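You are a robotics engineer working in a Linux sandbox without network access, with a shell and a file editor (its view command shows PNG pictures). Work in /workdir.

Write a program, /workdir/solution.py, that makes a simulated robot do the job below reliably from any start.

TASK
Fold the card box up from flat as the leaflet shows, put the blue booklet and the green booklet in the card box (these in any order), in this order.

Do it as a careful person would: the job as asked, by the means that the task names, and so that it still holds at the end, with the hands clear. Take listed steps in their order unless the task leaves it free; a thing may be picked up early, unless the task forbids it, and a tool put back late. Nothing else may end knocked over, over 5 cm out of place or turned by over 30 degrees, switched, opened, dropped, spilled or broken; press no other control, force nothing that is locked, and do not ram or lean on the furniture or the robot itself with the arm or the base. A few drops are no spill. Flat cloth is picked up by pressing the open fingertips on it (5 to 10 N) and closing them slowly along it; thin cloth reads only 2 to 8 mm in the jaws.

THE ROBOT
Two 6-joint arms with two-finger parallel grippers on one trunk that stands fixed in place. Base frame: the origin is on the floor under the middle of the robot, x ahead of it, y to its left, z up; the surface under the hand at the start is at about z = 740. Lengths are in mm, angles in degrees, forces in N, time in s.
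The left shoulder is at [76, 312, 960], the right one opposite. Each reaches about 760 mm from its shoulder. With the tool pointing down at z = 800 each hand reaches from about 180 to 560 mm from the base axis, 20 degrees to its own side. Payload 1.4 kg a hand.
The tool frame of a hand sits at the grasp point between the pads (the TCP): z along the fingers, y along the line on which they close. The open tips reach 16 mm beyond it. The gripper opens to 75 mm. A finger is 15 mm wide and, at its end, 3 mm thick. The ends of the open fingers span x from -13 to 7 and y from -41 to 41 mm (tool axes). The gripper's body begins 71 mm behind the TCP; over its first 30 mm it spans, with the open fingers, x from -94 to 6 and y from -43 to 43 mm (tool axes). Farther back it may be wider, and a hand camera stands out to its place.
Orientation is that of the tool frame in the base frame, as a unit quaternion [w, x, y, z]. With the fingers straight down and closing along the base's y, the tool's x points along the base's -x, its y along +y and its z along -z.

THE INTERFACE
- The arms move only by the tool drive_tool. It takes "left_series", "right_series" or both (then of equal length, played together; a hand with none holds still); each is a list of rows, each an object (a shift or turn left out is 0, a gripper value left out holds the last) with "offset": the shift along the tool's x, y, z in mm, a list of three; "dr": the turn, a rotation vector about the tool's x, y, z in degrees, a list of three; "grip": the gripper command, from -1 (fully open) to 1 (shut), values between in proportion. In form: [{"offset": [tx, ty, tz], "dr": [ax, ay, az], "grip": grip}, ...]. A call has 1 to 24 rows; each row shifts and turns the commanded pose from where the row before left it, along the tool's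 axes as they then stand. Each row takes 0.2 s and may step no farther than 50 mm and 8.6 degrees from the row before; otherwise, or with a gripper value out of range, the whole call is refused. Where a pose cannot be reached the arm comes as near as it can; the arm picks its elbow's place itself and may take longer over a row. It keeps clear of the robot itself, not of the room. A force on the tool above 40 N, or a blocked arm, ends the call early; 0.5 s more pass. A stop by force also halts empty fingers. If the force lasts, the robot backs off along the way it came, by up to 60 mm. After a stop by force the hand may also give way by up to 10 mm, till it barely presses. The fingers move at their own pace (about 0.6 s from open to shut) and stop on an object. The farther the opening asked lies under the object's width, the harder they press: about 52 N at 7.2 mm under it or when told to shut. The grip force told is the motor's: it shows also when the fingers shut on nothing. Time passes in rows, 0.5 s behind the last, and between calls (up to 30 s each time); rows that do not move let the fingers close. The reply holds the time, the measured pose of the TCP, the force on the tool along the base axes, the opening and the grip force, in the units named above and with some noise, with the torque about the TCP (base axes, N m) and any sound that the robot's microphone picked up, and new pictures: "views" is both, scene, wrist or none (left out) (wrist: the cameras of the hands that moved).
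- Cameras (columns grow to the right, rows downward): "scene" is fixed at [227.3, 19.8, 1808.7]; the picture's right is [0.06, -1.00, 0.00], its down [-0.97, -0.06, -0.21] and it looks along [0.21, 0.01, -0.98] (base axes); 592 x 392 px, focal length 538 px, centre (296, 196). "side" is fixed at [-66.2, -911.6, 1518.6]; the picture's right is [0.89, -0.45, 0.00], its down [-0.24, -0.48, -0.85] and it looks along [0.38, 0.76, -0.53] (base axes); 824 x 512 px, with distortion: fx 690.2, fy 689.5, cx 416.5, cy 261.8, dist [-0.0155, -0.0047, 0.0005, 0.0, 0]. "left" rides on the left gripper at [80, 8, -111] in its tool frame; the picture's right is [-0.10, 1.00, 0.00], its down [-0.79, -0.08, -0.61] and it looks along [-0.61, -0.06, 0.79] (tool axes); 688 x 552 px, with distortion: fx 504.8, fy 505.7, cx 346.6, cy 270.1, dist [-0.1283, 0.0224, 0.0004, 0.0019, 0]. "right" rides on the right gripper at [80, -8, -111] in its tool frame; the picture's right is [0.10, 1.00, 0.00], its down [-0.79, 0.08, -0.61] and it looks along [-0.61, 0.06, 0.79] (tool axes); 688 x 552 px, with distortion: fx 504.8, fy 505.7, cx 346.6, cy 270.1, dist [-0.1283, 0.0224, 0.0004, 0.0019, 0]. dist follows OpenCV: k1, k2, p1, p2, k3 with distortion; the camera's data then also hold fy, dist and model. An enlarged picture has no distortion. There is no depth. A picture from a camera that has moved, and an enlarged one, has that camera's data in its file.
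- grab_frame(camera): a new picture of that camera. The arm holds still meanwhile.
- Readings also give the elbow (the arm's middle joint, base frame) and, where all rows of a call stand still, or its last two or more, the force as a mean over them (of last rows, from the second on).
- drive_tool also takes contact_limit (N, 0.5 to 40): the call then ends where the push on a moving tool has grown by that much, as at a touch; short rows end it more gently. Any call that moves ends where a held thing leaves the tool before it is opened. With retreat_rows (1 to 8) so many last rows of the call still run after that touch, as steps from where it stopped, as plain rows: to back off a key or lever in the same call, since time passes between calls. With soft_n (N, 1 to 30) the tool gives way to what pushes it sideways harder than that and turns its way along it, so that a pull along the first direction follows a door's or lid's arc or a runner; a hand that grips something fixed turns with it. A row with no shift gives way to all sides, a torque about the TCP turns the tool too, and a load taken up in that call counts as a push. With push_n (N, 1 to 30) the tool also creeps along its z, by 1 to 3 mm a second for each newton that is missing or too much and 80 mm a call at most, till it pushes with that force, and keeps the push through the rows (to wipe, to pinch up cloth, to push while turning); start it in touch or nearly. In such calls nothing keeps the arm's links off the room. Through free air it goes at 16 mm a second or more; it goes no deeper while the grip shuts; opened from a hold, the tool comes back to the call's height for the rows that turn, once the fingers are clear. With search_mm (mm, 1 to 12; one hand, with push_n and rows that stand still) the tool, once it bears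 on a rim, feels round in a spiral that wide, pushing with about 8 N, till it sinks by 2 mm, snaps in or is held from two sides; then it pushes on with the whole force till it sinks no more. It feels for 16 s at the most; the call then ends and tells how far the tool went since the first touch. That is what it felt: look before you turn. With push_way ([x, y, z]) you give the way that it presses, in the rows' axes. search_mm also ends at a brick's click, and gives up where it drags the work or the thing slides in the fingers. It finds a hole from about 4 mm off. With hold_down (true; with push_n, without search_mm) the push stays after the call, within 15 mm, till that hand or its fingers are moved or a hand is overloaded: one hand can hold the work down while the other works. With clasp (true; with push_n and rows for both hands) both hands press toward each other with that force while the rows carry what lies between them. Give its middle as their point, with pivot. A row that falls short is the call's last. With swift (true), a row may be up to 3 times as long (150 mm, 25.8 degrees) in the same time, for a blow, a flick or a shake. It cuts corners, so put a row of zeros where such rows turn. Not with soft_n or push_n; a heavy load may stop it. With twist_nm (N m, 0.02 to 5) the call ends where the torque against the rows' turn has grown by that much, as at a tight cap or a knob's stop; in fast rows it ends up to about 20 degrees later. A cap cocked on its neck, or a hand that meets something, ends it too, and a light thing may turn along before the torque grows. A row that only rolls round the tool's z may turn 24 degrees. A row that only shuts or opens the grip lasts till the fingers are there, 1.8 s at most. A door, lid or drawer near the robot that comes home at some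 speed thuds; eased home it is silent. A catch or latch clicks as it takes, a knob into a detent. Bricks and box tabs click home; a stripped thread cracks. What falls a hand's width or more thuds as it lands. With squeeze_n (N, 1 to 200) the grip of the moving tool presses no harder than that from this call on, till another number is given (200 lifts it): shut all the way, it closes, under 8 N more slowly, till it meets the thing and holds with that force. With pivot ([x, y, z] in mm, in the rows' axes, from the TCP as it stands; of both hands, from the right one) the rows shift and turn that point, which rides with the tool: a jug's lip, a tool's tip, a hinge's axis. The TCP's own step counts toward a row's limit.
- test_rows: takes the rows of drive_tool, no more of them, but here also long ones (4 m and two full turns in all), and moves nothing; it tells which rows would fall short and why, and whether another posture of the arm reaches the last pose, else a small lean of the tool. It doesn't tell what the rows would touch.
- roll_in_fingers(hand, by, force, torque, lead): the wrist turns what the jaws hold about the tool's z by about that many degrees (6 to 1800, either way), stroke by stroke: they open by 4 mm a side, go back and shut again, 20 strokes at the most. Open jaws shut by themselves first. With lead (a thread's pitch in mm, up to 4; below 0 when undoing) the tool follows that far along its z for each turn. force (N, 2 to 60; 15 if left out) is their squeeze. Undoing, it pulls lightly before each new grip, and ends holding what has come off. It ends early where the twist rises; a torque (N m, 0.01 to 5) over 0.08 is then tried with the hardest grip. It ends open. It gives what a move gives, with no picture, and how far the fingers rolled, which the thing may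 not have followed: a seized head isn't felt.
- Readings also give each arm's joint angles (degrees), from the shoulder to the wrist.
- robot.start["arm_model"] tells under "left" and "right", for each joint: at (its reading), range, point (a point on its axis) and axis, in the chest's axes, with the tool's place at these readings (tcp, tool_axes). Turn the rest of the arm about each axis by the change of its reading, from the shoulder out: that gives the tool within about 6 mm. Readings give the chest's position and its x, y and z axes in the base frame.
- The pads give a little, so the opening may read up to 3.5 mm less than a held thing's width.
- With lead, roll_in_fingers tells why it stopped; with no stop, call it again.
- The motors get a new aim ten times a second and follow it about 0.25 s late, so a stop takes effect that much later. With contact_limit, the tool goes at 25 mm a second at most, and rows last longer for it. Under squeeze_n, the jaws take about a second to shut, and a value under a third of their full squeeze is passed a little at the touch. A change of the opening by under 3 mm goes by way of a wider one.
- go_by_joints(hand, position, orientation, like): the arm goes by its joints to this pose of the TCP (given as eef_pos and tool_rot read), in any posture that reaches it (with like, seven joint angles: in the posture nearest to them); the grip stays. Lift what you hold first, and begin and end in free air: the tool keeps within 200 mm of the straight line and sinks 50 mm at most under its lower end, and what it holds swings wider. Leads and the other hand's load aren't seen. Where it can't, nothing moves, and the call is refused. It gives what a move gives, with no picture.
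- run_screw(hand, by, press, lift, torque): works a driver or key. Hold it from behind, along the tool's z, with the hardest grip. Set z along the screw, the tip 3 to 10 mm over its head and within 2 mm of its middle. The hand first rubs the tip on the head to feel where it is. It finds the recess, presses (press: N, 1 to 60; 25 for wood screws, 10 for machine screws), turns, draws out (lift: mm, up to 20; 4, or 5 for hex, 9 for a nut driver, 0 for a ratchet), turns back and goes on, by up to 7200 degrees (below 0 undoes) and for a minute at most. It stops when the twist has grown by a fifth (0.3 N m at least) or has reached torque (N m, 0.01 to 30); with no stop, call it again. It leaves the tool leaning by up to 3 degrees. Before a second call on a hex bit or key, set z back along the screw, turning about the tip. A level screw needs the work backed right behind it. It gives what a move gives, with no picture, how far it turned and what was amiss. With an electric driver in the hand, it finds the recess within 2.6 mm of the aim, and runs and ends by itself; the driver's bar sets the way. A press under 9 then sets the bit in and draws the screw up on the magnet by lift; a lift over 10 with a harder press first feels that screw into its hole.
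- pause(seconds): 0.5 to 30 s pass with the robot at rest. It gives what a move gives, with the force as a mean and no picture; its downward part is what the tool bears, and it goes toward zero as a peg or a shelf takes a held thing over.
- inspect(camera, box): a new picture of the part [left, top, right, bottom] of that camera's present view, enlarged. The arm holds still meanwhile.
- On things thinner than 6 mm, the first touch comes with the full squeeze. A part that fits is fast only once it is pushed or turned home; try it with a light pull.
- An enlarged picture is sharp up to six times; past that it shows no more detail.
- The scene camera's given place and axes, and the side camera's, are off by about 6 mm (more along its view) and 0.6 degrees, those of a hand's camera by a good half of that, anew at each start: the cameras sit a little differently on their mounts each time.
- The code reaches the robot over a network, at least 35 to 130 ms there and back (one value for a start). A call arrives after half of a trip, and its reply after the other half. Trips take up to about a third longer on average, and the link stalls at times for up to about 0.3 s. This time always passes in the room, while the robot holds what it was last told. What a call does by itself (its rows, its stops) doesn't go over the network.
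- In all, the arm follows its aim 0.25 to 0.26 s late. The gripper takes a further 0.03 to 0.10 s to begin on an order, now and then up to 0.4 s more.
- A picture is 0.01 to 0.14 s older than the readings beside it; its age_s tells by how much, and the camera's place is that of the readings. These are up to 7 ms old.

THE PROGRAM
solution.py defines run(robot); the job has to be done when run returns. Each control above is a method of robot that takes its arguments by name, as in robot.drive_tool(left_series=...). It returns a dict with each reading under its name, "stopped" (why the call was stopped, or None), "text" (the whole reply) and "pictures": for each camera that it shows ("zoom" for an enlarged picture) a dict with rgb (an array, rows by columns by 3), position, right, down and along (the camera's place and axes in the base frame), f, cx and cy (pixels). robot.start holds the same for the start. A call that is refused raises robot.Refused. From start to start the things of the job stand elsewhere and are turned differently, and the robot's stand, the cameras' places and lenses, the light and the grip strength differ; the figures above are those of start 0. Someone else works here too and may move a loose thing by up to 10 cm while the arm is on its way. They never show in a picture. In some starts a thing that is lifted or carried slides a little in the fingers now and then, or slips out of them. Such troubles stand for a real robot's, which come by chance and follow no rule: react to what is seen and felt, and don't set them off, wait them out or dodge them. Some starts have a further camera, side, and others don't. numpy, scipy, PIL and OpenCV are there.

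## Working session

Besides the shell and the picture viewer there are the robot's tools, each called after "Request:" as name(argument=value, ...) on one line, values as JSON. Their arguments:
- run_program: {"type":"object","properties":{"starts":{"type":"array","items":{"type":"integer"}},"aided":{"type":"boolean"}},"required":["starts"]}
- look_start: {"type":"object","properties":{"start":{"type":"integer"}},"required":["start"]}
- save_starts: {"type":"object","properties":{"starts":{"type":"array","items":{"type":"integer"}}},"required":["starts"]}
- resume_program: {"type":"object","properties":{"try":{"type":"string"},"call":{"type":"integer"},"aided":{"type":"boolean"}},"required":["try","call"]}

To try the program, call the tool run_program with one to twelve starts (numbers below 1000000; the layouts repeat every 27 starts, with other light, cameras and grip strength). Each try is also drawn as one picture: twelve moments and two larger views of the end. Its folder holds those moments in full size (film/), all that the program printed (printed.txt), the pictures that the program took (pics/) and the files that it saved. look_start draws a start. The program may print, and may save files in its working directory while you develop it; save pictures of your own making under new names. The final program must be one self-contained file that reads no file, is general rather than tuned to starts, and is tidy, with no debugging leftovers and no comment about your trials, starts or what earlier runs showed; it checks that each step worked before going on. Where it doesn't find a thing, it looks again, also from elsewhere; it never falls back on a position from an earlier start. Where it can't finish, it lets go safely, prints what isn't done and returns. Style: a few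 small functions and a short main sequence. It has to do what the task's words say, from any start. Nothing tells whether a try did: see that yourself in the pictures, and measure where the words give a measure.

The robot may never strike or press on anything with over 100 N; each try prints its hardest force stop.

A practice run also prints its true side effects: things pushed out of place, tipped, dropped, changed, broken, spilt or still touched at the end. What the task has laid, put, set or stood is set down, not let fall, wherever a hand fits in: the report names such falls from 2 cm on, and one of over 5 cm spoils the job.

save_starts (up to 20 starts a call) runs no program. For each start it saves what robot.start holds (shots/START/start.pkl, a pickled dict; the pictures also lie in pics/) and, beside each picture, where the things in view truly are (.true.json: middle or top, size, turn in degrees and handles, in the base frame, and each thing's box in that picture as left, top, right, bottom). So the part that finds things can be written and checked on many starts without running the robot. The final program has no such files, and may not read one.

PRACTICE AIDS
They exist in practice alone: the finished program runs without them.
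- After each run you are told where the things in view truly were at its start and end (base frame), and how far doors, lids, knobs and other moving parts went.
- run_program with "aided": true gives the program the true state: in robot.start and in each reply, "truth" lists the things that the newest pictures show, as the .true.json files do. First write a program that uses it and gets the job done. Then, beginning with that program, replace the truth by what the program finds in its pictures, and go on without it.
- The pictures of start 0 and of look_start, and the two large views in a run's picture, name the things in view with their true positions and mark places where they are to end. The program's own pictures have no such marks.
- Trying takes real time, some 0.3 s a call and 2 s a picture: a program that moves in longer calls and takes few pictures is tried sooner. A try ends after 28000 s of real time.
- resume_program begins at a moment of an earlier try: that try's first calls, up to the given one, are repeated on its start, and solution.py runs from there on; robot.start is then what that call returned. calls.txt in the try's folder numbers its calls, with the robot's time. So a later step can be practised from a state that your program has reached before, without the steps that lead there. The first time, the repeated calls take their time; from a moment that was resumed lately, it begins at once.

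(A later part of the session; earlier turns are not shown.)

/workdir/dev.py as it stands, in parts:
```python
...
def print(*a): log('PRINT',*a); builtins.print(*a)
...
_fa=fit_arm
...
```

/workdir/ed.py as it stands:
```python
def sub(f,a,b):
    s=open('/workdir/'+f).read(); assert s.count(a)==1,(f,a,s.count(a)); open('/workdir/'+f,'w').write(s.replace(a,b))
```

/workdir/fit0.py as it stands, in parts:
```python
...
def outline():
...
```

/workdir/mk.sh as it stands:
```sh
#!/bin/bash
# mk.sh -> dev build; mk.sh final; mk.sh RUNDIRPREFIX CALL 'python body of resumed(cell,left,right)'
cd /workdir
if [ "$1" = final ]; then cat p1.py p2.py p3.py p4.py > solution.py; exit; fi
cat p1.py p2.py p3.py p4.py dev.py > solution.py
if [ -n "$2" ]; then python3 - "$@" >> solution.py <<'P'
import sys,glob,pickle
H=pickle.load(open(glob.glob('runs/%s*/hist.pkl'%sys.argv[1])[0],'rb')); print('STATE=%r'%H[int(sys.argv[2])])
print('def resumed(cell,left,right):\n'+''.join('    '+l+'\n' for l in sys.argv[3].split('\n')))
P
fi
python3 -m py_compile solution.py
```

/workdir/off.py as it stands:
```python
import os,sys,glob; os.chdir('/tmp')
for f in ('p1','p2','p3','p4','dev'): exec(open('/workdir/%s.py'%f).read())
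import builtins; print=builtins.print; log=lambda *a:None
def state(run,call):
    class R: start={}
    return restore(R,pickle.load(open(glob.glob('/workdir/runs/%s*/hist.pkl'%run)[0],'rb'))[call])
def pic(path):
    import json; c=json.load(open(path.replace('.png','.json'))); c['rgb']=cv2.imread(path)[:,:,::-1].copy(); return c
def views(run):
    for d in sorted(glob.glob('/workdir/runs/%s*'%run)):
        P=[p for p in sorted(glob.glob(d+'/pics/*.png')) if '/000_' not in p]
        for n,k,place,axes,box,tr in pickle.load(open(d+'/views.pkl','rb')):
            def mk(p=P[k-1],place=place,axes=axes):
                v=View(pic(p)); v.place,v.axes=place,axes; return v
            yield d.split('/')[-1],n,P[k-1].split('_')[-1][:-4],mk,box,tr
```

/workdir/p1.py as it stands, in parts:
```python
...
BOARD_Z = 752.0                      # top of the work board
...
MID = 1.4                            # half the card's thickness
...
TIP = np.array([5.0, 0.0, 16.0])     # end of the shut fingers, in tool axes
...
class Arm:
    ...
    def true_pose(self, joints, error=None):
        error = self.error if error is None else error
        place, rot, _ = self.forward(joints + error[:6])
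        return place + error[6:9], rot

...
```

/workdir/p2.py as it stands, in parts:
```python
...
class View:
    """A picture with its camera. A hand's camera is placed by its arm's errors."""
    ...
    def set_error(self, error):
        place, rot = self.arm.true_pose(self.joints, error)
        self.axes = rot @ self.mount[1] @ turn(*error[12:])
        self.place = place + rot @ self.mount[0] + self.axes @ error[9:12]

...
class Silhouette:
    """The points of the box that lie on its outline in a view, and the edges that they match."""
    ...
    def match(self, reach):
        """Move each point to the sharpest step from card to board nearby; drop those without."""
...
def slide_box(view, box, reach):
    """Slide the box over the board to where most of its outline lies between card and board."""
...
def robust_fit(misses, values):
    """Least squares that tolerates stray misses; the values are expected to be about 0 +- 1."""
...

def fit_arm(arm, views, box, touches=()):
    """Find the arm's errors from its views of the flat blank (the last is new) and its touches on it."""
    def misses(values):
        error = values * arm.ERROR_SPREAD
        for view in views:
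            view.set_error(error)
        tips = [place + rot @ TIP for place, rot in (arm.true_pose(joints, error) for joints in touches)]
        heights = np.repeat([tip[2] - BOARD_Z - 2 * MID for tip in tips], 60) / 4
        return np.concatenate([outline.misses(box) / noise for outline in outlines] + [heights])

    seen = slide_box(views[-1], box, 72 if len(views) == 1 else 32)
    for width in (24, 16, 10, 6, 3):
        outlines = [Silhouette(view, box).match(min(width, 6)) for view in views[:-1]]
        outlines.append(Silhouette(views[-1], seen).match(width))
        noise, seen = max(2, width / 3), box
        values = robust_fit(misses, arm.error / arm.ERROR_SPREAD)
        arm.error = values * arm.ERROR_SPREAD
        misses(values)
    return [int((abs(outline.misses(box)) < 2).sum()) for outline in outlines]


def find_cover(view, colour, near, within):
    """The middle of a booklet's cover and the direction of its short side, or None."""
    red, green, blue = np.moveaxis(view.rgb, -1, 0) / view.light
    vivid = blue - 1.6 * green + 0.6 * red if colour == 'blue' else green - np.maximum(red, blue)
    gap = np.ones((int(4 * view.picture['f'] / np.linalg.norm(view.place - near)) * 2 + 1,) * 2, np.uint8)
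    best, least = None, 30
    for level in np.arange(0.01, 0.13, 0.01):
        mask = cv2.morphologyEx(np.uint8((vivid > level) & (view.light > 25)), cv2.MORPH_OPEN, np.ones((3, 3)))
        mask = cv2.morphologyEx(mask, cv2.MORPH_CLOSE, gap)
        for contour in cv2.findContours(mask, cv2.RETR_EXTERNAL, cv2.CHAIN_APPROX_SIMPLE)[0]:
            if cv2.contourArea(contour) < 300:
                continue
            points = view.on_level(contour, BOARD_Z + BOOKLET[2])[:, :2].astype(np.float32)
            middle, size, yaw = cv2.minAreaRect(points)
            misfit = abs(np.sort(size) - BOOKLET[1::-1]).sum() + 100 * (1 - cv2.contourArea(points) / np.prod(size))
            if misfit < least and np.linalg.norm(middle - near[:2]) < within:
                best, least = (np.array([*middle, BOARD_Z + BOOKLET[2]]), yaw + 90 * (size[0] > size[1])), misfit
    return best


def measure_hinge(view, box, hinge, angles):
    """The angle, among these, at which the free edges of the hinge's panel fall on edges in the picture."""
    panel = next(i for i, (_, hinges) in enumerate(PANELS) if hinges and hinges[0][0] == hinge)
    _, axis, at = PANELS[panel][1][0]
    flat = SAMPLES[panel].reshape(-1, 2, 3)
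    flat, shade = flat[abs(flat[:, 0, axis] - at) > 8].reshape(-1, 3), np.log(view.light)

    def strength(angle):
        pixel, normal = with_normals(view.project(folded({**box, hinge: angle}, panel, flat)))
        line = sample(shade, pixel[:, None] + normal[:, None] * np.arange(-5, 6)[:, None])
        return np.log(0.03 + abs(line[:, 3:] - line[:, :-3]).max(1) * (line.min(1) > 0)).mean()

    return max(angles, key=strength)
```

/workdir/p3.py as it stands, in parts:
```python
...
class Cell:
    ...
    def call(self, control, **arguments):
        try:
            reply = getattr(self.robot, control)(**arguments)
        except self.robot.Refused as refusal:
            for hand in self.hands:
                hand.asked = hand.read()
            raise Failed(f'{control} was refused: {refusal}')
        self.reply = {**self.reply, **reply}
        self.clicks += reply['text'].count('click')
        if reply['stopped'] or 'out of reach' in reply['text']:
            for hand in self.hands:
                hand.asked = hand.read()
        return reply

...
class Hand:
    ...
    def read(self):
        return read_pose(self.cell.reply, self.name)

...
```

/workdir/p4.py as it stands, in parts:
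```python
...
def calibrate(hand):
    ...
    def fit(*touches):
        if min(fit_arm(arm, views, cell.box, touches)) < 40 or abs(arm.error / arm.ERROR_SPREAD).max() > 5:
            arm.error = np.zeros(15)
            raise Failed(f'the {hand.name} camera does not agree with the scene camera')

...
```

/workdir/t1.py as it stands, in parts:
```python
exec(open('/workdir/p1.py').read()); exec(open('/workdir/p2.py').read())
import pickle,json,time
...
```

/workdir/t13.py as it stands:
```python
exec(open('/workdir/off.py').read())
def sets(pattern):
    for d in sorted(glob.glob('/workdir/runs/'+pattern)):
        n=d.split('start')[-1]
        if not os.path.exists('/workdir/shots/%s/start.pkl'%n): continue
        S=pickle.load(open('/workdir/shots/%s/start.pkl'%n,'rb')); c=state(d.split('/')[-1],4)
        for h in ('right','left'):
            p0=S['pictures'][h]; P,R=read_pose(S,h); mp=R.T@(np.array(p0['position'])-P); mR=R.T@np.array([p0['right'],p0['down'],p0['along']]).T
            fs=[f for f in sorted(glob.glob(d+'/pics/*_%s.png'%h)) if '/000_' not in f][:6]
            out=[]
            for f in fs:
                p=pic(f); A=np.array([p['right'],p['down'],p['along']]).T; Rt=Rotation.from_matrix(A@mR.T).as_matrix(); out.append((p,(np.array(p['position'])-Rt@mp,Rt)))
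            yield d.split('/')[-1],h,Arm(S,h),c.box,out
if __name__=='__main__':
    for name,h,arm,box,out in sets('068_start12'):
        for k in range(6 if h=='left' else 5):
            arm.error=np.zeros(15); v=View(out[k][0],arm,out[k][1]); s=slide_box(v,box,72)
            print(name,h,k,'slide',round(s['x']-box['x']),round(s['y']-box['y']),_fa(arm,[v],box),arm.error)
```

```bash
cd /workdir; python3 - <<'E'
from ed import sub
s=open('p2.py').read()
a=s.index('def fit_arm'); b=s.index('def find_cover')
new='''def fit_arm(arm, views, box, touches=()):
    """Find the arm's errors from its views of the flat blank (the last is new) and its touches on it.

    Gives the least number of points that agree in a view.
    """
    def place_cameras(values):
        for view in views:
            view.set_error(values * arm.ERROR_SPREAD)

    def misses(values, outlines, noise):
        place_cameras(values)
        poses = [arm.true_pose(joints, values * arm.ERROR_SPREAD) for joints in touches]
        heights = np.repeat([(place + rot @ TIP)[2] - BOARD_Z - 2 * MID for place, rot in poses], 60) / 4
        return np.concatenate([outline.misses(box) / noise for outline in outlines] + [heights])

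    def fit(yaw, reach):
        values = arm.error / arm.ERROR_SPREAD
        place_cameras(values)
        seen = slide_box(views[-1], {**box, 'yaw': box['yaw'] + yaw}, reach)
        for width in (24, 16, 10, 6, 3):
            outlines = [Silhouette(view, box).match(min(width, 6)) for view in views[:-1]]
            outlines.append(Silhouette(views[-1], seen).match(width))
            values, seen = robust_fit(lambda v: misses(v, outlines, max(2, width / 3)), values), box
            place_cameras(values)
        return min((abs(outline.misses(box)) < 2).sum() for outline in outlines), values

    fits = [fit(0, 32)] if len(views) > 1 else [fit(yaw, 100) for yaw in (0, -4, 4, -8, 8)]
    agreeing, values = max(fits, key=lambda fit: fit[0])
    arm.error = values * arm.ERROR_SPREAD
    return agreeing


'''
open('p2.py','w').write(s[:a]+new+s[b:])
sub('p4.py',"if min(fit_arm(arm, views, cell.box, touches)) < 40","if fit_arm(arm, views, cell.box, touches) < 40")
E
cat > t14.py <<'E'
exec(open('/workdir/t13.py').read().split("if __name__")[0])
for name,h,arm,box,out in sets(sys.argv[1]):
    if '12' in name and h=='left': del out[0]
    res=[]
    for k in (0,2,3,4):
        arm.error=np.zeros(15); v=View(out[k][0],arm,out[k][1]); t=time.time(); res.append(int(_fa(arm,[v],box)))
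    arm.error=np.zeros(15); vs=[]; seq=[]
    for k in (2,4,3,1,0):
        vs.append(View(out[k][0],arm,out[k][1])); seq.append(int(_fa(arm,vs,box)))
    print(name,h[0],res,seq,arm.error[:8],'%.1fs'%(time.time()-t),flush=True)
E
python3 t14.py '068*' > /tmp/a.txt & python3 t14.py '06[67]*' > /tmp/b.txt; wait; cat /tmp/a.txt /tmp/b.txt
```

```text
068_start10 r [144, 173, 193, 151] [173, 151, 151, 151, 136] [0.5 -1.4 1.9 -3.2 2.2 0 1.5 1.8] 13.7s
068_start10 l [124, 155, 192, 148] [155, 146, 147, 148, 119] [-0.7 -0.7 1.3 -2 0.1 2 3.7 -5.9] 14.0s
068_start11 r [99, 153, 144, 163] [153, 153, 142, 131, 91] [-0.8 -0.4 0.9 0.1 0.2 -1.7 2.7 11.5] 15.3s
068_start11 l [99, 151, 144, 165] [151, 154, 143, 129, 95] [-0.5 -1.2 1.5 -5.2 -1.3 -1.6 -14.3 3.6] 14.8s
068_start12 r [80, 152, 144, 164] [152, 153, 142, 124, 63] [0 -0.8 2.1 1.1 2.6 2.7 18.7 11.3] 15.5s
068_start12 l [87, 159, 145, 165] [159, 158, 146, 128, 87] [-0.1 -0.8 1.8 -0.3 1 5.3 13.5 4.2] 14.6s
068_start14 r [82, 141, 127, 154] [141, 142, 127, 124, 80] [0.3 -0.6 0.9 0.3 2.4 2.9 -14.7 0.6] 13.7s
068_start14 l [85, 146, 128, 155] [146, 147, 127, 125, 65] [-0.2 0.1 0.7 1.3 -0.8 0.9 -7.1 -4.6] 13.3s
068_start9 r [109, 159, 141, 164] [159, 157, 142, 127, 62] [-0.3 -0.4 2.3 1.9 2.5 -3.8 15.9 3.4] 15.3s
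068_start9 l [85, 153, 142, 156] [153, 151, 140, 124, 84] [0.7 -0.6 1.2 -0.9 3.1 2.8 0.7 -11] 13.9s
066_start17 r [79, 149, 118, 151] [149, 149, 118, 94, 78] [-0.3 -0.2 0.7 0 0.7 0.2 3.5 8.7] 14.6s
066_start17 l [79, 154, 118, 147] [154, 147, 118, 96, 79] [0.4 -0.2 1.1 -0.3 0.2 -2.4 8.6 4.9] 14.6s
066_start5 r [157, 183, 147, 166] [183, 163, 144, 140, 126] [-0.3 -1.6 2.6 -2.2 1.1 -1.3 -14.9 -2.2] 14.2s
066_start5 l [154, 170, 132, 169] [170, 166, 131, 128, 130] [-0.4 -1.2 2 -3.6 -1 0.6 -20.2 -7.9] 13.9s
066_start7 r [88, 149, 121, 146] [149, 142, 121, 91, 72] [-0.2 0 1.5 2.7 -1 -1.4 26.8 3.3] 14.8s
066_start7 l [87, 167, 125, 159] [167, 157, 125, 100, 81] [-0.7 -0.2 1.4 1 1.2 -1.1 13.3 -4.2] 14.8s
066_start8 r [107, 134, 141, 165] [134, 133, 133, 130, 87] [-0.4 -0.3 1.4 1.9 0.2 -0.5 13.8 7.6] 14.0s
066_start8 l [99, 137, 142, 155] [137, 135, 131, 125, 70] [-0.8 -0.5 2.8 2.5 -0.1 -1.6 25.8 -0.7] 14.5s
067_start0 r [137, 158, 190, 147] [158, 146, 146, 146, 133] [-0.5 -1.6 2.5 -4.1 -0.1 0.4 -3.3 18.8] 13.2s
067_start0 l [144, 155, 186, 143] [155, 142, 143, 143, 139] [-0.5 -1.2 1.5 -4.9 0.8 -1.2 -12.1 9.3] 12.0s
067_start3 r [119, 159, 169, 145] [159, 146, 143, 141, 122] [-0.4 -1.1 1.6 -3 2.5 -2.2 -15.8 5] 11.4s
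067_start3 l [104, 154, 186, 147] [154, 146, 143, 143, 104] [1.6 -0.4 0.5 -1.9 2.7 2.8 -5.4 -5] 11.1s
067_start4 r [111, 167, 193, 156] [167, 154, 154, 155, 107] [0.4 -1.1 1.5 -2.5 2.5 2 -1.7 0.8] 11.6s
067_start4 l [145, 158, 190, 151] [158, 148, 149, 145, 146] [-0.3 -0.5 1.2 0 0.3 -3.5 8.5 -9.1] 11.0s
067_start8 r [108, 132, 140, 165] [132, 131, 132, 130, 96] [-0.2 -0.4 1.7 1.6 0.2 -0.4 14.3 6.5] 12.9s
067_start8 l [94, 133, 142, 154] [133, 133, 130, 124, 64] [-0.6 -1 3.5 2.3 -0.2 -1.4 28.3 -0.5] 13.4s
```

```bash
cd /workdir; python3 - <<'E'
from ed import sub
sub('p3.py','''        if reply['stopped'] or 'out of reach' in reply['text']:
            for hand in self.hands:
                hand.asked = hand.read()
''','''        for hand in self.hands:
            if reply['stopped'] or f'{hand.name} hand out of reach' in reply['text']:
                hand.asked = hand.read()
''')
E
./mk.sh final; ls shots | sort -n | tr '\n' ' '; echo; ls runs | sed 's/.*start//' | sort -n | uniq | tr '\n' ' '; echo; awk 'length>120{print FILENAME": "FNR": "length}' solution.py; python3 -m pyflakes solution.py 2>&1 | head; wc -l solution.py; for f in $(grep -oP '^\s*def \K\w+' solution.py | sort -u); do n=$(grep -c "\b$f\b" solution.py); [ $n -lt 2 ] && echo unused $f; done; grep -n "^[A-Z_, ]* = " solution.py | cut -c1-60
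```

```text
0 1 2 3 4 5 6 7 8 9 10 11 12 13 14 15 16 17 18 19 20 21 22 23 24 25 26 27 28 29 30 31 32 33 34 35 36 37 38 39 
0 1 2 3 4 5 6 7 8 9 10 11 12 13 14 17 20 24 25 
python3.13: No module named pyflakes
1109 solution.py
unused run
17:SIDE = {'left': 1, 'right': -1}
18:WALL = {'front': -1, 'back': 1}
19:BOARD_Z = 752.0                      # top of the work bo
20:BOARD_END = 140.0                    # its far edge, from
21:MID = 1.4                            # half the card's th
22:WALL_X, WALL_HEIGHT = 61.5, 48.2     # hinge and height o
23:EAR_Y, END_Y = 90.0, 93.2            # hinges of the ears
24:TABS = 2                             # of each end flap; 
25:BOOKLET = np.array([86.0, 56.0, 22.0])
26:TIP = np.array([5.0, 0.0, 16.0])     # end of the shut fi
54:    STIFFNESS = np.array([80, 80, 80, 10, 10, 10.0])  # N
55:    MOST_GIVE = 11.5                                  # a
56:    ERROR_SPREAD = np.array([2, 2, 2, 3, 3, 3, 12, 12, 0.
140:PANELS = panel_outlines()
175:SAMPLES = [edge_samples(outline) for outline, _ in PANEL
393:DOWN = np.diag([-1.0, 1.0, -1.0])
672:GRIP_Y = 32                     # where a hand takes the
673:FRONT_FINGER = (5, -37.5, 16)   # tip of the open finger
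```

Request:
run_program(starts=[110,123,124,126,127])

```text
start 110: the program ran to its end; ended at 382 s after 252 calls; force stops 0; side effects: none; picture: runs/069_start110/film.png
truly, at the start (base frame, mm): card box middle [416.0, 18.0, 753.0], turned -90.0 degrees; blue booklet middle [472.0, 320.0, 763.0], turned -59.0 degrees; card box inside top [420.0, 18.0, 755.0], turned -90.0 degrees; green booklet middle [397.0, -329.0, 762.0], turned 54.0 degrees; card box right front ear middle [332.0, -100.0, 753.0], turned to 0.0 degrees (shut 90.0, open 0.0); card box right inner wall middle [417.0, -154.0, 753.0], turned to 0.0 degrees (shut 90.0, open 0.0); card box right wall top middle [417.0, -127.0, 753.0], turned to 0.0 degrees (shut 90.0, open 0.0); card box right outer wall middle [417.0, -100.0, 753.0], turned to 0.0 degrees (shut 90.0, open 0.0); card box front wall middle [330.0, 17.0, 753.0], turned to -0.0 degrees (shut 90.0, open 0.0); blue work board middle [406.0, 18.0, 746.0], turned -90.0 degrees; card box right back ear middle [501.0, -99.0, 753.0], turned to 0.0 degrees (shut 90.0, open 0.0); card box back wall middle [502.0, 18.0, 753.0], turned to -0.0 degrees (shut 90.0, open 0.0); card box left front ear middle [331.0, 134.0, 753.0], turned to 0.0 degrees (shut 90.0, open 0.0); card box left outer wall middle [415.0, 135.0, 753.0], turned to 0.0 degrees (shut 90.0, open 0.0); card box left inner wall middle [415.0, 189.0, 753.0], turned to 0.0 degrees (shut 90.0, open 0.0); card box left wall top middle [415.0, 162.0, 753.0], turned to 0.0 degrees (shut 90.0, open 0.0)
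truly, at the end (base frame, mm): card box middle [401.0, 14.0, 753.0], turned -91.0 degrees; blue booklet middle [404.0, 50.0, 766.0], turned -90.0 degrees; card box inside top [405.0, 14.0, 755.0], turned -91.0 degrees; green booklet middle [406.0, -25.0, 766.0], turned 90.0 degrees; blue paste cloth middle [582.0, -620.0, 767.0], its own corners [[643.0, -620.0, 755.0], [602.0, -696.0, 746.0], [651.0, -654.0, 746.0], [542.0, -529.0, 741.0]], 20% lying open; card box left wall top middle [402.0, 104.0, 802.0], turned to 80.1 degrees (shut 90.0, open 0.0); card box left front ear middle [367.0, 104.0, 777.0], turned to 89.5 degrees (shut 90.0, open 0.0); card box left outer wall middle [402.0, 107.0, 778.0], turned to 89.5 degrees (shut 90.0, open 0.0); card box left inner wall middle [402.0, 100.0, 779.0], turned to 98.9 degrees (shut 90.0, open 0.0); card box left back ear middle [437.0, 103.0, 777.0], turned to 89.5 degrees (shut 90.0, open 0.0)
truly, parts that move: card box right front ear turns from 90 (shut) to 0 (open) degrees: 0 at the start, 0 to 157.4 on the way, 89.5 at the end; card box right inner wall turns from 90 (shut) to 0 (open) degrees: 0 at the start, 0 to 111.8 on the way, 97.4 at the end; card box right wall top turns from 90 (shut) to 0 (open) degrees: 0 at the start, 0 to 99.5 on the way, 81.7 at the end; card box right outer wall turns from 90 (shut) to 0 (open) degrees: 0 at the start, 0 to 90.6 on the way, 89.4 at the end; card box front wall turns from 90 (shut) to 0 (open) degrees: -0 at the start, -0 to 95.5 on the way, 88.9 at the end; card box right back ear turns from 90 (shut) to 0 (open) degrees: 0 at the start, -31.1 to 160.3 on the way, 89.5 at the end; card box back wall turns from 90 (shut) to 0 (open) degrees: -0 at the start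, -0 to 149.6 on the way, 88.6 at the end; card box left front ear turns from 90 (shut) to 0 (open) degrees: 0 at the start, 0 to 158.8 on the way, 89.5 at the end

start 123: the program ran to its end; ended at 433 s after 282 calls; force stops 0; side effects: none; picture: runs/069_start123/film.png
truly, at the start (base frame, mm): card box middle [467.0, 28.0, 753.0], turned -91.0 degrees; blue booklet middle [495.0, 316.0, 763.0], turned 145.0 degrees; card box inside top [471.0, 28.0, 755.0], turned -91.0 degrees; green booklet middle [373.0, -258.0, 763.0], turned 65.0 degrees; card box left inner wall middle [470.0, 200.0, 753.0], turned to 0.0 degrees (shut 90.0, open 0.0); card box left front ear middle [385.0, 147.0, 753.0], turned to 0.0 degrees (shut 90.0, open 0.0); card box right inner wall middle [463.0, -143.0, 753.0], turned to 0.0 degrees (shut 90.0, open 0.0); card box left wall top middle [470.0, 173.0, 753.0], turned to 0.0 degrees (shut 90.0, open 0.0); card box right front ear middle [380.0, -87.0, 753.0], turned to 0.0 degrees (shut 90.0, open 0.0); card box right wall top middle [463.0, -116.0, 753.0], turned to 0.0 degrees (shut 90.0, open 0.0)
truly, at the end (base frame, mm): card box middle [398.0, 33.0, 753.0], turned -90.0 degrees; blue booklet middle [399.0, 68.0, 766.0], turned 90.0 degrees; card box inside top [402.0, 33.0, 755.0], turned -90.0 degrees; green booklet middle [399.0, -2.0, 766.0], turned 90.0 degrees; card box left wall top middle [398.0, 123.0, 802.0], turned to 80.7 degrees (shut 90.0, open 0.0); card box left front ear middle [363.0, 123.0, 776.0], turned to 89.5 degrees (shut 90.0, open 0.0); card box left outer wall middle [398.0, 126.0, 778.0], turned to 89.5 degrees (shut 90.0, open 0.0); card box left inner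 wall middle [398.0, 119.0, 779.0], turned to 98.3 degrees (shut 90.0, open 0.0); card box left back ear middle [434.0, 123.0, 778.0], turned to 89.5 degrees (shut 90.0, open 0.0); blue paste cloth middle [632.0, -620.0, 767.0], its own corners [[693.0, -620.0, 755.0], [652.0, -696.0, 746.0], [701.0, -654.0, 746.0], [592.0, -529.0, 741.0]], 20% lying open
truly, parts that move: card box left inner wall turns from 90 (shut) to 0 (open) degrees: 0 at the start, 0 to 110.5 on the way, 98.3 at the end; card box left front ear turns from 90 (shut) to 0 (open) degrees: 0 at the start, 0 to 156 on the way, 89.5 at the end; card box right inner wall turns from 90 (shut) to 0 (open) degrees: 0 at the start, 0 to 110.5 on the way, 98.8 at the end; card box left wall top turns from 90 (shut) to 0 (open) degrees: 0 at the start, 0 to 98.9 on the way, 80.7 at the end; card box right front ear turns from 90 (shut) to 0 (open) degrees: 0 at the start, 0 to 159.5 on the way, 89.5 at the end; card box right wall top turns from 90 (shut) to 0 (open) degrees: 0 at the start, 0 to 99.6 on the way, 80.3 at the end; card box left outer wall turns from 90 (shut) to 0 (open) degrees: 0 at the start, 0 to 90.6 on the way, 89.5 at the end; card box right outer wall turns from 90 (shut) to 0 (open) degrees: 0 at the start, 0 to 90.6 on the way, 89.5 at the end
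Trying to put the blue booklet in: something is in the way

start 124: the program ran to its end; ended at 384 s after 249 calls; force stops 0; side effects: none; picture: runs/069_start124/film.png
truly, at the start (base frame, mm): card box middle [412.0, 23.0, 753.0], turned -90.0 degrees; blue booklet middle [378.0, 390.0, 759.0], turned -132.0 degrees; card box inside top [416.0, 23.0, 755.0], turned -90.0 degrees; green booklet middle [461.0, -337.0, 760.0], turned 13.0 degrees; card box right front ear middle [328.0, -94.0, 753.0], turned to 0.0 degrees (shut 90.0, open 0.0); card box left front ear middle [328.0, 140.0, 753.0], turned to 0.0 degrees (shut 90.0, open 0.0); card box right outer wall middle [412.0, -95.0, 753.0], turned to 0.0 degrees (shut 90.0, open 0.0); card box right wall top middle [412.0, -122.0, 753.0], turned to 0.0 degrees (shut 90.0, open 0.0); card box right inner wall middle [412.0, -149.0, 753.0], turned to 0.0 degrees (shut 90.0, open 0.0); card box left outer wall middle [412.0, 141.0, 753.0], turned to 0.0 degrees (shut 90.0, open 0.0); card box left wall top middle [412.0, 168.0, 753.0], turned to 0.0 degrees (shut 90.0, open 0.0); card box front wall middle [326.0, 23.0, 753.0], turned to -0.0 degrees (shut 90.0, open 0.0); card box left inner wall middle [412.0, 195.0, 753.0], turned to 0.0 degrees (shut 90.0, open 0.0); blue work board middle [402.0, 23.0, 746.0], turned -90.0 degrees; card box right back ear middle [496.0, -94.0, 753.0], turned to 0.0 degrees (shut 90.0, open 0.0); card box left back ear middle [496.0, 140.0, 753.0], turned to 0.0 degrees (shut 90.0, open 0.0)
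truly, at the end (base frame, mm): card box middle [383.0, 18.0, 753.0], turned -89.0 degrees; blue booklet middle [387.0, 54.0, 766.0], turned -88.0 degrees; card box inside top [387.0, 18.0, 755.0], turned -89.0 degrees; green booklet middle [387.0, -17.0, 766.0], turned 92.0 degrees; blue paste cloth middle [582.0, -620.0, 767.0], its own corners [[644.0, -620.0, 755.0], [602.0, -696.0, 746.0], [651.0, -654.0, 746.0], [542.0, -529.0, 741.0]], 20% lying open; card box left wall top middle [381.0, 108.0, 802.0], turned to 80.5 degrees (shut 90.0, open 0.0); card box left front ear middle [346.0, 107.0, 777.0], turned to 89.5 degrees (shut 90.0, open 0.0); card box left outer wall middle [381.0, 111.0, 778.0], turned to 89.5 degrees (shut 90.0, open 0.0); card box left inner wall middle [381.0, 104.0, 779.0], turned to 98.5 degrees (shut 90.0, open 0.0); card box left back ear middle [418.0, 109.0, 778.0], turned to 89.5 degrees (shut 90.0, open 0.0)
truly, parts that move: card box right front ear turns from 90 (shut) to 0 (open) degrees: 0 at the start, 0 to 158.3 on the way, 89.5 at the end; card box left front ear turns from 90 (shut) to 0 (open) degrees: 0 at the start, 0 to 156.4 on the way, 89.5 at the end; card box right outer wall turns from 90 (shut) to 0 (open) degrees: 0 at the start, 0 to 90.6 on the way, 89.5 at the end; card box right wall top turns from 90 (shut) to 0 (open) degrees: 0 at the start, 0 to 99.1 on the way, 79.9 at the end; card box right inner wall turns from 90 (shut) to 0 (open) degrees: 0 at the start, 0 to 111.1 on the way, 99.1 at the end; card box left outer wall turns from 90 (shut) to 0 (open) degrees: 0 at the start, 0 to 90.6 on the way, 89.5 at the end; card box left wall top turns from 90 (shut) to 0 (open) degrees: 0 at the start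, 0 to 99.3 on the way, 80.5 at the end; card box front wall turns from 90 (shut) to 0 (open) degrees: -0 at the start, -0 to 93.3 on the way, 89.1 at the end

start 126: the program ran to its end; ended at 489 s after 306 calls; force stops 0; side effects: none; picture: runs/069_start126/film.png
truly, at the start (base frame, mm): card box middle [421.0, -13.0, 753.0], turned -90.0 degrees; blue booklet middle [460.0, 257.0, 763.0], turned -30.0 degrees; card box inside top [425.0, -13.0, 755.0], turned -90.0 degrees; green booklet middle [320.0, -280.0, 763.0], turned 20.0 degrees; card box right front ear middle [338.0, -130.0, 753.0], turned to 0.0 degrees (shut 90.0, open 0.0); card box left front ear middle [336.0, 104.0, 753.0], turned to 0.0 degrees (shut 90.0, open 0.0); card box left outer wall middle [421.0, 105.0, 753.0], turned to 0.0 degrees (shut 90.0, open 0.0); card box left wall top middle [421.0, 132.0, 753.0], turned to 0.0 degrees (shut 90.0, open 0.0); card box right outer wall middle [422.0, -130.0, 753.0], turned to 0.0 degrees (shut 90.0, open 0.0); card box front wall middle [336.0, -13.0, 753.0], turned to 0.0 degrees (shut 90.0, open 0.0); card box right wall top middle [422.0, -157.0, 753.0], turned to 0.0 degrees (shut 90.0, open 0.0); card box left inner wall middle [420.0, 159.0, 753.0], turned to 0.0 degrees (shut 90.0, open 0.0); card box right inner wall middle [422.0, -184.0, 753.0], turned to 0.0 degrees (shut 90.0, open 0.0); blue work board middle [411.0, -13.0, 746.0], turned -90.0 degrees; card box left back ear middle [505.0, 105.0, 753.0], turned to 0.0 degrees (shut 90.0, open 0.0); card box right back ear middle [506.0, -129.0, 753.0], turned to 0.0 degrees (shut 90.0, open 0.0)
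truly, at the end (base frame, mm): card box middle [392.0, -7.0, 753.0], turned -87.0 degrees; blue booklet middle [392.0, 33.0, 766.0], turned -87.0 degrees; card box inside top [396.0, -6.0, 755.0], turned -87.0 degrees; green booklet middle [396.0, -42.0, 766.0], turned 92.0 degrees; blue paste cloth middle [582.0, -620.0, 767.0], its own corners [[643.0, -620.0, 755.0], [602.0, -696.0, 746.0], [651.0, -654.0, 746.0], [542.0, -529.0, 741.0]], 20% lying open; card box right front ear middle [362.0, -98.0, 777.0], turned to 89.5 degrees (shut 90.0, open 0.0); card box right wall top middle [397.0, -97.0, 802.0], turned to 80.1 degrees (shut 90.0, open 0.0); card box right outer wall middle [397.0, -100.0, 778.0], turned to 89.5 degrees (shut 90.0, open 0.0); card box right inner wall middle [397.0, -93.0, 779.0], turned to 98.9 degrees (shut 90.0, open 0.0); card box left wall top middle [387.0, 84.0, 802.0], turned to 80.6 degrees (shut 90.0, open 0.0)
truly, parts that move: card box right front ear turns from 90 (shut) to 0 (open) degrees: 0 at the start, 0 to 158.3 on the way, 89.5 at the end; card box left front ear turns from 90 (shut) to 0 (open) degrees: 0 at the start, 0 to 157.1 on the way, 89.5 at the end; card box left outer wall turns from 90 (shut) to 0 (open) degrees: 0 at the start, 0 to 90.6 on the way, 89.5 at the end; card box left wall top turns from 90 (shut) to 0 (open) degrees: 0 at the start, 0 to 99.4 on the way, 80.6 at the end; card box right outer wall turns from 90 (shut) to 0 (open) degrees: 0 at the start, 0 to 90.6 on the way, 89.5 at the end; card box front wall turns from 90 (shut) to 0 (open) degrees: 0 at the start, 0 to 96.8 on the way, 89.4 at the end; card box right wall top turns from 90 (shut) to 0 (open) degrees: 0 at the start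, 0 to 99.7 on the way, 80.1 at the end; card box left inner wall turns from 90 (shut) to 0 (open) degrees: 0 at the start, 0 to 110.7 on the way, 98.4 at the end
Trying to fold the back wall: stopped in row 1 (left hand): the arm was blocked; the commanded pose is now the measured one
Trying to put the blue booklet in: the booklet is not in the jaws

start 127: the program ran to its end; ended at 397 s after 256 calls; force stops 0; side effects: none; picture: runs/069_start127/film.png
truly, at the start (base frame, mm): card box middle [512.0, 23.0, 753.0], turned -90.0 degrees; blue booklet middle [438.0, 331.0, 763.0], turned -152.0 degrees; card box inside top [516.0, 23.0, 755.0], turned -90.0 degrees; green booklet middle [561.0, -334.0, 759.0], turned -96.0 degrees; card box left front ear middle [428.0, 140.0, 753.0], turned to 0.0 degrees (shut 90.0, open 0.0); card box front wall middle [426.0, 23.0, 753.0], turned to -0.0 degrees (shut 90.0, open 0.0); card box left outer wall middle [512.0, 140.0, 753.0], turned to 0.0 degrees (shut 90.0, open 0.0); card box left wall top middle [512.0, 168.0, 753.0], turned to 0.0 degrees (shut 90.0, open 0.0); card box left inner wall middle [512.0, 195.0, 753.0], turned to 0.0 degrees (shut 90.0, open 0.0); blue work board middle [502.0, 23.0, 746.0], turned -90.0 degrees; card box right front ear middle [428.0, -94.0, 753.0], turned to 0.0 degrees (shut 90.0, open 0.0); card box left back ear middle [596.0, 140.0, 753.0], turned to 0.0 degrees (shut 90.0, open 0.0); card box right outer wall middle [512.0, -95.0, 753.0], turned to 0.0 degrees (shut 90.0, open 0.0); card box back wall middle [598.0, 23.0, 753.0], turned to -0.0 degrees (shut 90.0, open 0.0); card box right wall top middle [512.0, -122.0, 753.0], turned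 to 0.0 degrees (shut 90.0, open 0.0); card box right inner wall middle [512.0, -149.0, 753.0], turned to 0.0 degrees (shut 90.0, open 0.0)
truly, at the end (base frame, mm): card box middle [432.0, 22.0, 753.0], turned -88.0 degrees; blue booklet middle [436.0, 58.0, 766.0], turned -88.0 degrees; card box inside top [436.0, 22.0, 755.0], turned -88.0 degrees; green booklet middle [436.0, -13.0, 766.0], turned -86.0 degrees; card box left front ear middle [395.0, 111.0, 776.0], turned to 89.5 degrees (shut 90.0, open 0.0); card box left wall top middle [430.0, 112.0, 802.0], turned to 80.4 degrees (shut 90.0, open 0.0); card box left outer wall middle [430.0, 116.0, 778.0], turned to 89.5 degrees (shut 90.0, open 0.0); card box left inner wall middle [430.0, 108.0, 779.0], turned to 98.6 degrees (shut 90.0, open 0.0); card box left back ear middle [465.0, 113.0, 778.0], turned to 89.5 degrees (shut 90.0, open 0.0)
truly, parts that move: card box left front ear turns from 90 (shut) to 0 (open) degrees: 0 at the start, 0 to 157.1 on the way, 89.5 at the end; card box front wall turns from 90 (shut) to 0 (open) degrees: -0 at the start, -0 to 93.7 on the way, 90 at the end; card box left outer wall turns from 90 (shut) to 0 (open) degrees: 0 at the start, 0 to 90.6 on the way, 89.5 at the end; card box left wall top turns from 90 (shut) to 0 (open) degrees: 0 at the start, 0 to 99.3 on the way, 80.4 at the end; card box left inner wall turns from 90 (shut) to 0 (open) degrees: 0 at the start, 0 to 105.6 on the way, 98.6 at the end; card box right front ear turns from 90 (shut) to 0 (open) degrees: 0 at the start, 0 to 156.3 on the way, 89.5 at the end; card box left back ear turns from 90 (shut) to 0 (open) degrees: 0 at the start, -16 to 157.6 on the way, 89.5 at the end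; card box right outer wall turns from 90 (shut) to 0 (open) degrees: 0 at the start, 0 to 90.6 on the way, 89.5 at the end
```

```bash
cd /workdir; cp solution.py old/solution_v69.py; ls runs/069_start123/pics | grep png | tail -22 | tr '\n' ' '; echo; ls runs/069_start126/pics | grep png | tail -42 | tr '\n' ' '; echo; sed -n 62,112p runs/069_start126/calls.txt | cut -c1-90 | paste - - - 
```

```text
203_right.png 240_scene.png 241_scene.png 245_left.png 248_left.png 255_scene.png 256_scene.png 257_scene.png 261_left.png 264_left.png 278_scene.png 279_scene.png 280_scene.png 281_scene.png 284_left.png 288_right.png 292_left.png 296_right.png 301_right.png 305_right.png 318_scene.png 319_scene.png 
010_right.png 014_right.png 018_right.png 021_right.png 028_scene.png 031_left.png 035_left.png 039_left.png 043_left.png 046_left.png 053_scene.png 057_left.png 070_right.png 090_left.png 111_scene.png 115_right.png 120_right.png 130_left.png 155_left.png 161_left.png 177_left.png 214_left.png 223_right.png 238_right.png 275_scene.png 276_scene.png 280_left.png 283_left.png 292_scene.png 293_scene.png 294_scene.png 298_left.png 301_left.png 315_scene.png 316_scene.png 317_scene.png 318_scene.png 321_left.png 326_right.png 329_right.png 343_scene.png 344_scene.png 
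62 113.8 s drive_tool	63 115.8 s drive_tool	64 119.5 s pause
65 121.5 s drive_tool	66 124.8 s drive_tool	67 127.4 s drive_tool
68 128.6 s drive_tool	69 131.3 s pause	70 132.3 s go_by_joints
71 133.5 s drive_tool	72 134.7 s pause	73 134.8 s grab_frame
74 137.2 s drive_tool	75 139.8 s drive_tool	76 142.4 s drive_tool
77 143.3 s drive_tool	78 144.2 s drive_tool	79 145.0 s drive_tool
80 145.8 s drive_tool	81 146.7 s drive_tool	82 147.5 s drive_tool
83 149.0 s drive_tool	84 150.2 s drive_tool	85 152.0 s drive_tool
86 153.6 s go_by_joints	87 154.5 s drive_tool	88 156.1 s drive_tool
89 158.1 s drive_tool	90 159.9 s go_by_joints	91 160.0 s grab_frame
92 165.7 s go_by_joints	93 166.9 s drive_tool	94 168.0 s pause
95 168.1 s grab_frame	96 170.1 s go_by_joints	97 170.9 s drive_tool
98 172.0 s pause	99 172.2 s grab_frame	100 176.7 s drive_tool
101 178.9 s drive_tool	102 180.4 s drive_tool	103 181.4 s drive_tool
104 184.1 s pause	105 185.6 s go_by_joints	106 186.7 s drive_tool
107 187.8 s pause	108 187.9 s grab_frame	109 190.3 s drive_tool
110 192.8 s drive_tool	111 195.4 s drive_tool	112 196.3 s drive_tool
```

View /workdir/runs/069_start126/film.png

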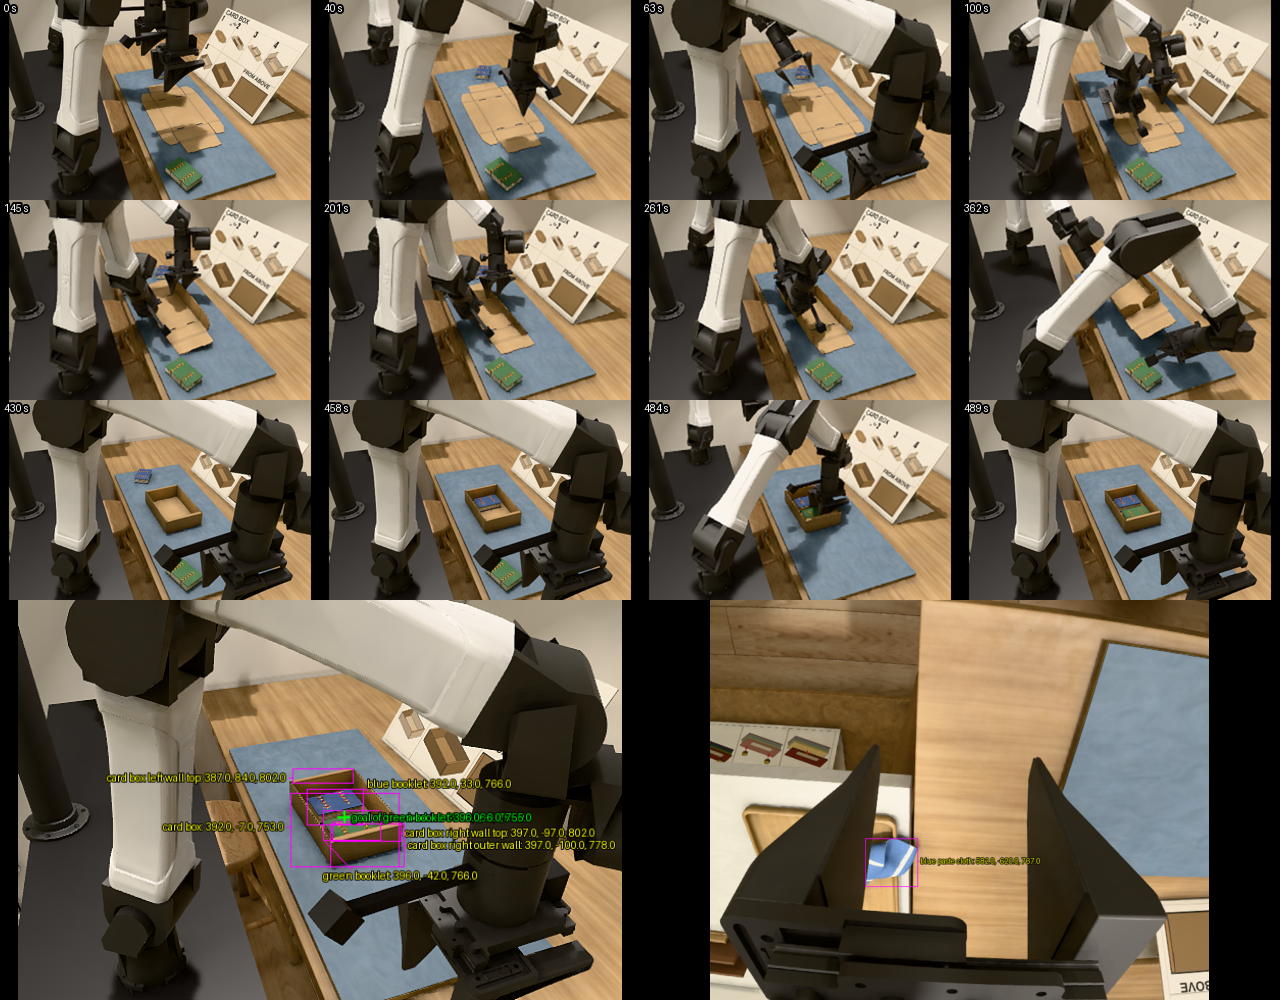

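```bash
cd /workdir; python3 - <<'E'
import cv2,glob,numpy as np
def row(d,names): return np.hstack([cv2.resize(cv2.imread(f'/workdir/runs/{d}/pics/{n}.png'),(400,290)) for n in names])
a=row('069_start123',['241_scene','257_scene','281_scene']); b=row('069_start126',['276_scene','294_scene','318_scene'])
cv2.imwrite('/workdir/view/a.png',np.vstack([a,b]))
E
```

```text
(no output)
```

View /workdir/view/a.png

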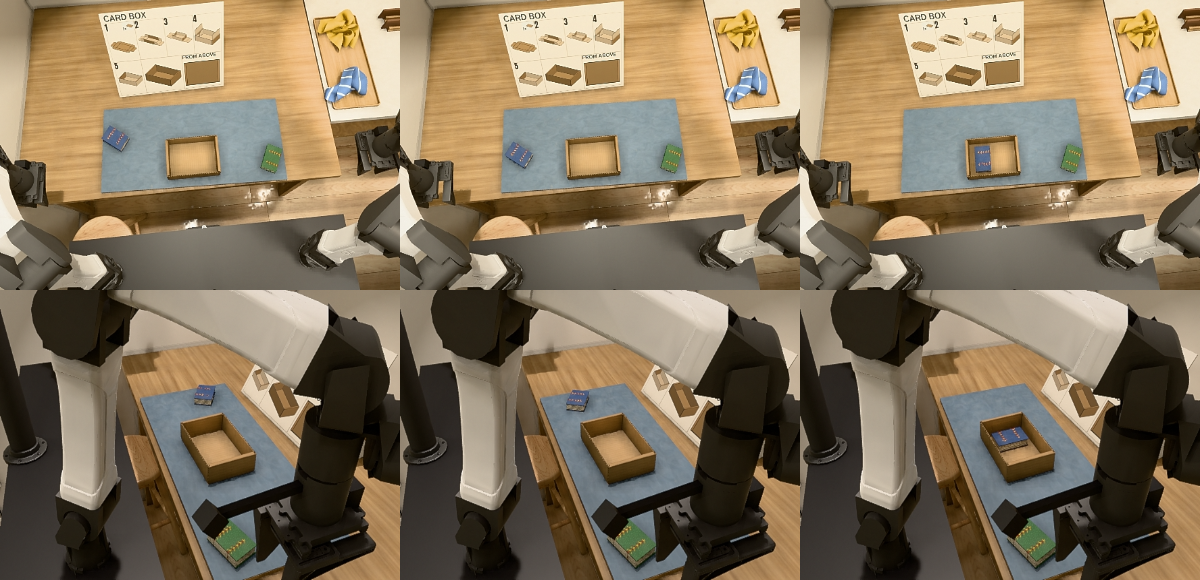

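```bash
cd /workdir; cat > t15.py <<'E'
exec(open('/workdir/off.py').read())
src=open('/workdir/p2.py').read(); a=src.index('def find_cover'); b=src.index('def measure_hinge')
exec(src[a:b].replace("            if misfit < least","            if misfit<70: print('  %.2f'%level,np.array(middle),np.array(size),round(misfit),round(100*(1 - cv2.contourArea(points) / np.prod(size))))\n            if misfit < least"))
for f in sys.argv[2:]:
    p=glob.glob('/workdir/runs/*%s/pics/%s*.png'%tuple(f.split(':')))[-1]; v=View(pic(p)); print(p,v.rgb.shape,v.picture['f'],v.place); print(find_cover(v,sys.argv[1],np.array([400,30,752.]),520))
E
python3 t15.py green 123:281 123:288 123:296; python3 - <<'E'
import cv2,numpy as np
a=cv2.imread('/workdir/runs/069_start123/pics/281_scene.png'); h,w=a.shape[:2]; x,y=int(w*272/400),int(h*158/290)
b=cv2.resize(a[y-45:y+45,x-45:x+45],(400,400),interpolation=cv2.INTER_NEAREST)
c=cv2.resize(cv2.imread('/workdir/runs/069_start123/pics/288_right.png'),(498,400))
cv2.imwrite('/workdir/view/a.png',np.hstack([b,c]))
E
```

```text
/workdir/runs/069_start123/pics/281_scene.png (392, 592, 3) 433.8 [100.4 34.2 1809.1]
  0.01 [383.5 -254.5] [66.1 100.6] 37 13
  0.02 [383.8 -254.8] [64.5 98.1] 35 14
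  0.03 [383.6 -254.6] [62.6 96.7] 43 26
  0.04 [384.7 -255.7] [61.9 92.1] 40 28
  0.05 [386 -255.6] [59.6 88.6] 35 29
  0.06 [386.4 -256] [59.4 86.8] 37 32
  0.07 [386.7 -256.1] [57.9 85.6] 38 35
  0.08 [386.3 -255.5] [57.5 84.5] 42 39
  0.09 [386.8 -255.7] [55.6 82.3] 46 42
  0.10 [387.2 -255] [54.3 79.5] 57 49
None
/workdir/runs/069_start123/pics/288_right.png (552, 688, 3) 504.8 [383.8 -251.3 1046.5]
None
/workdir/runs/069_start123/pics/296_right.png (552, 688, 3) 504.8 [386.5 -427.5 1051]
  0.01 [382.5 -265.7] [69.2 94.4] 40 18
  0.02 [381.9 -265.6] [67.3 91.2] 35 18
  0.03 [381.8 -265.7] [66.8 90.5] 43 27
  0.04 [381.9 -265.6] [66 90] 45 31
  0.05 [381.8 -265.8] [65.4 89.3] 48 35
  0.06 [381.8 -262.1] [56.6 85.9] 26 26
  0.07 [381.9 -262.1] [56 85.4] 28 27
  0.08 [381.9 -262.1] [55.3 84.9] 32 30
  0.09 [381.8 -262.1] [54.6 84.2] 52 48
(array([381.8, -262.1, 774]), 63.7952766418457)
```

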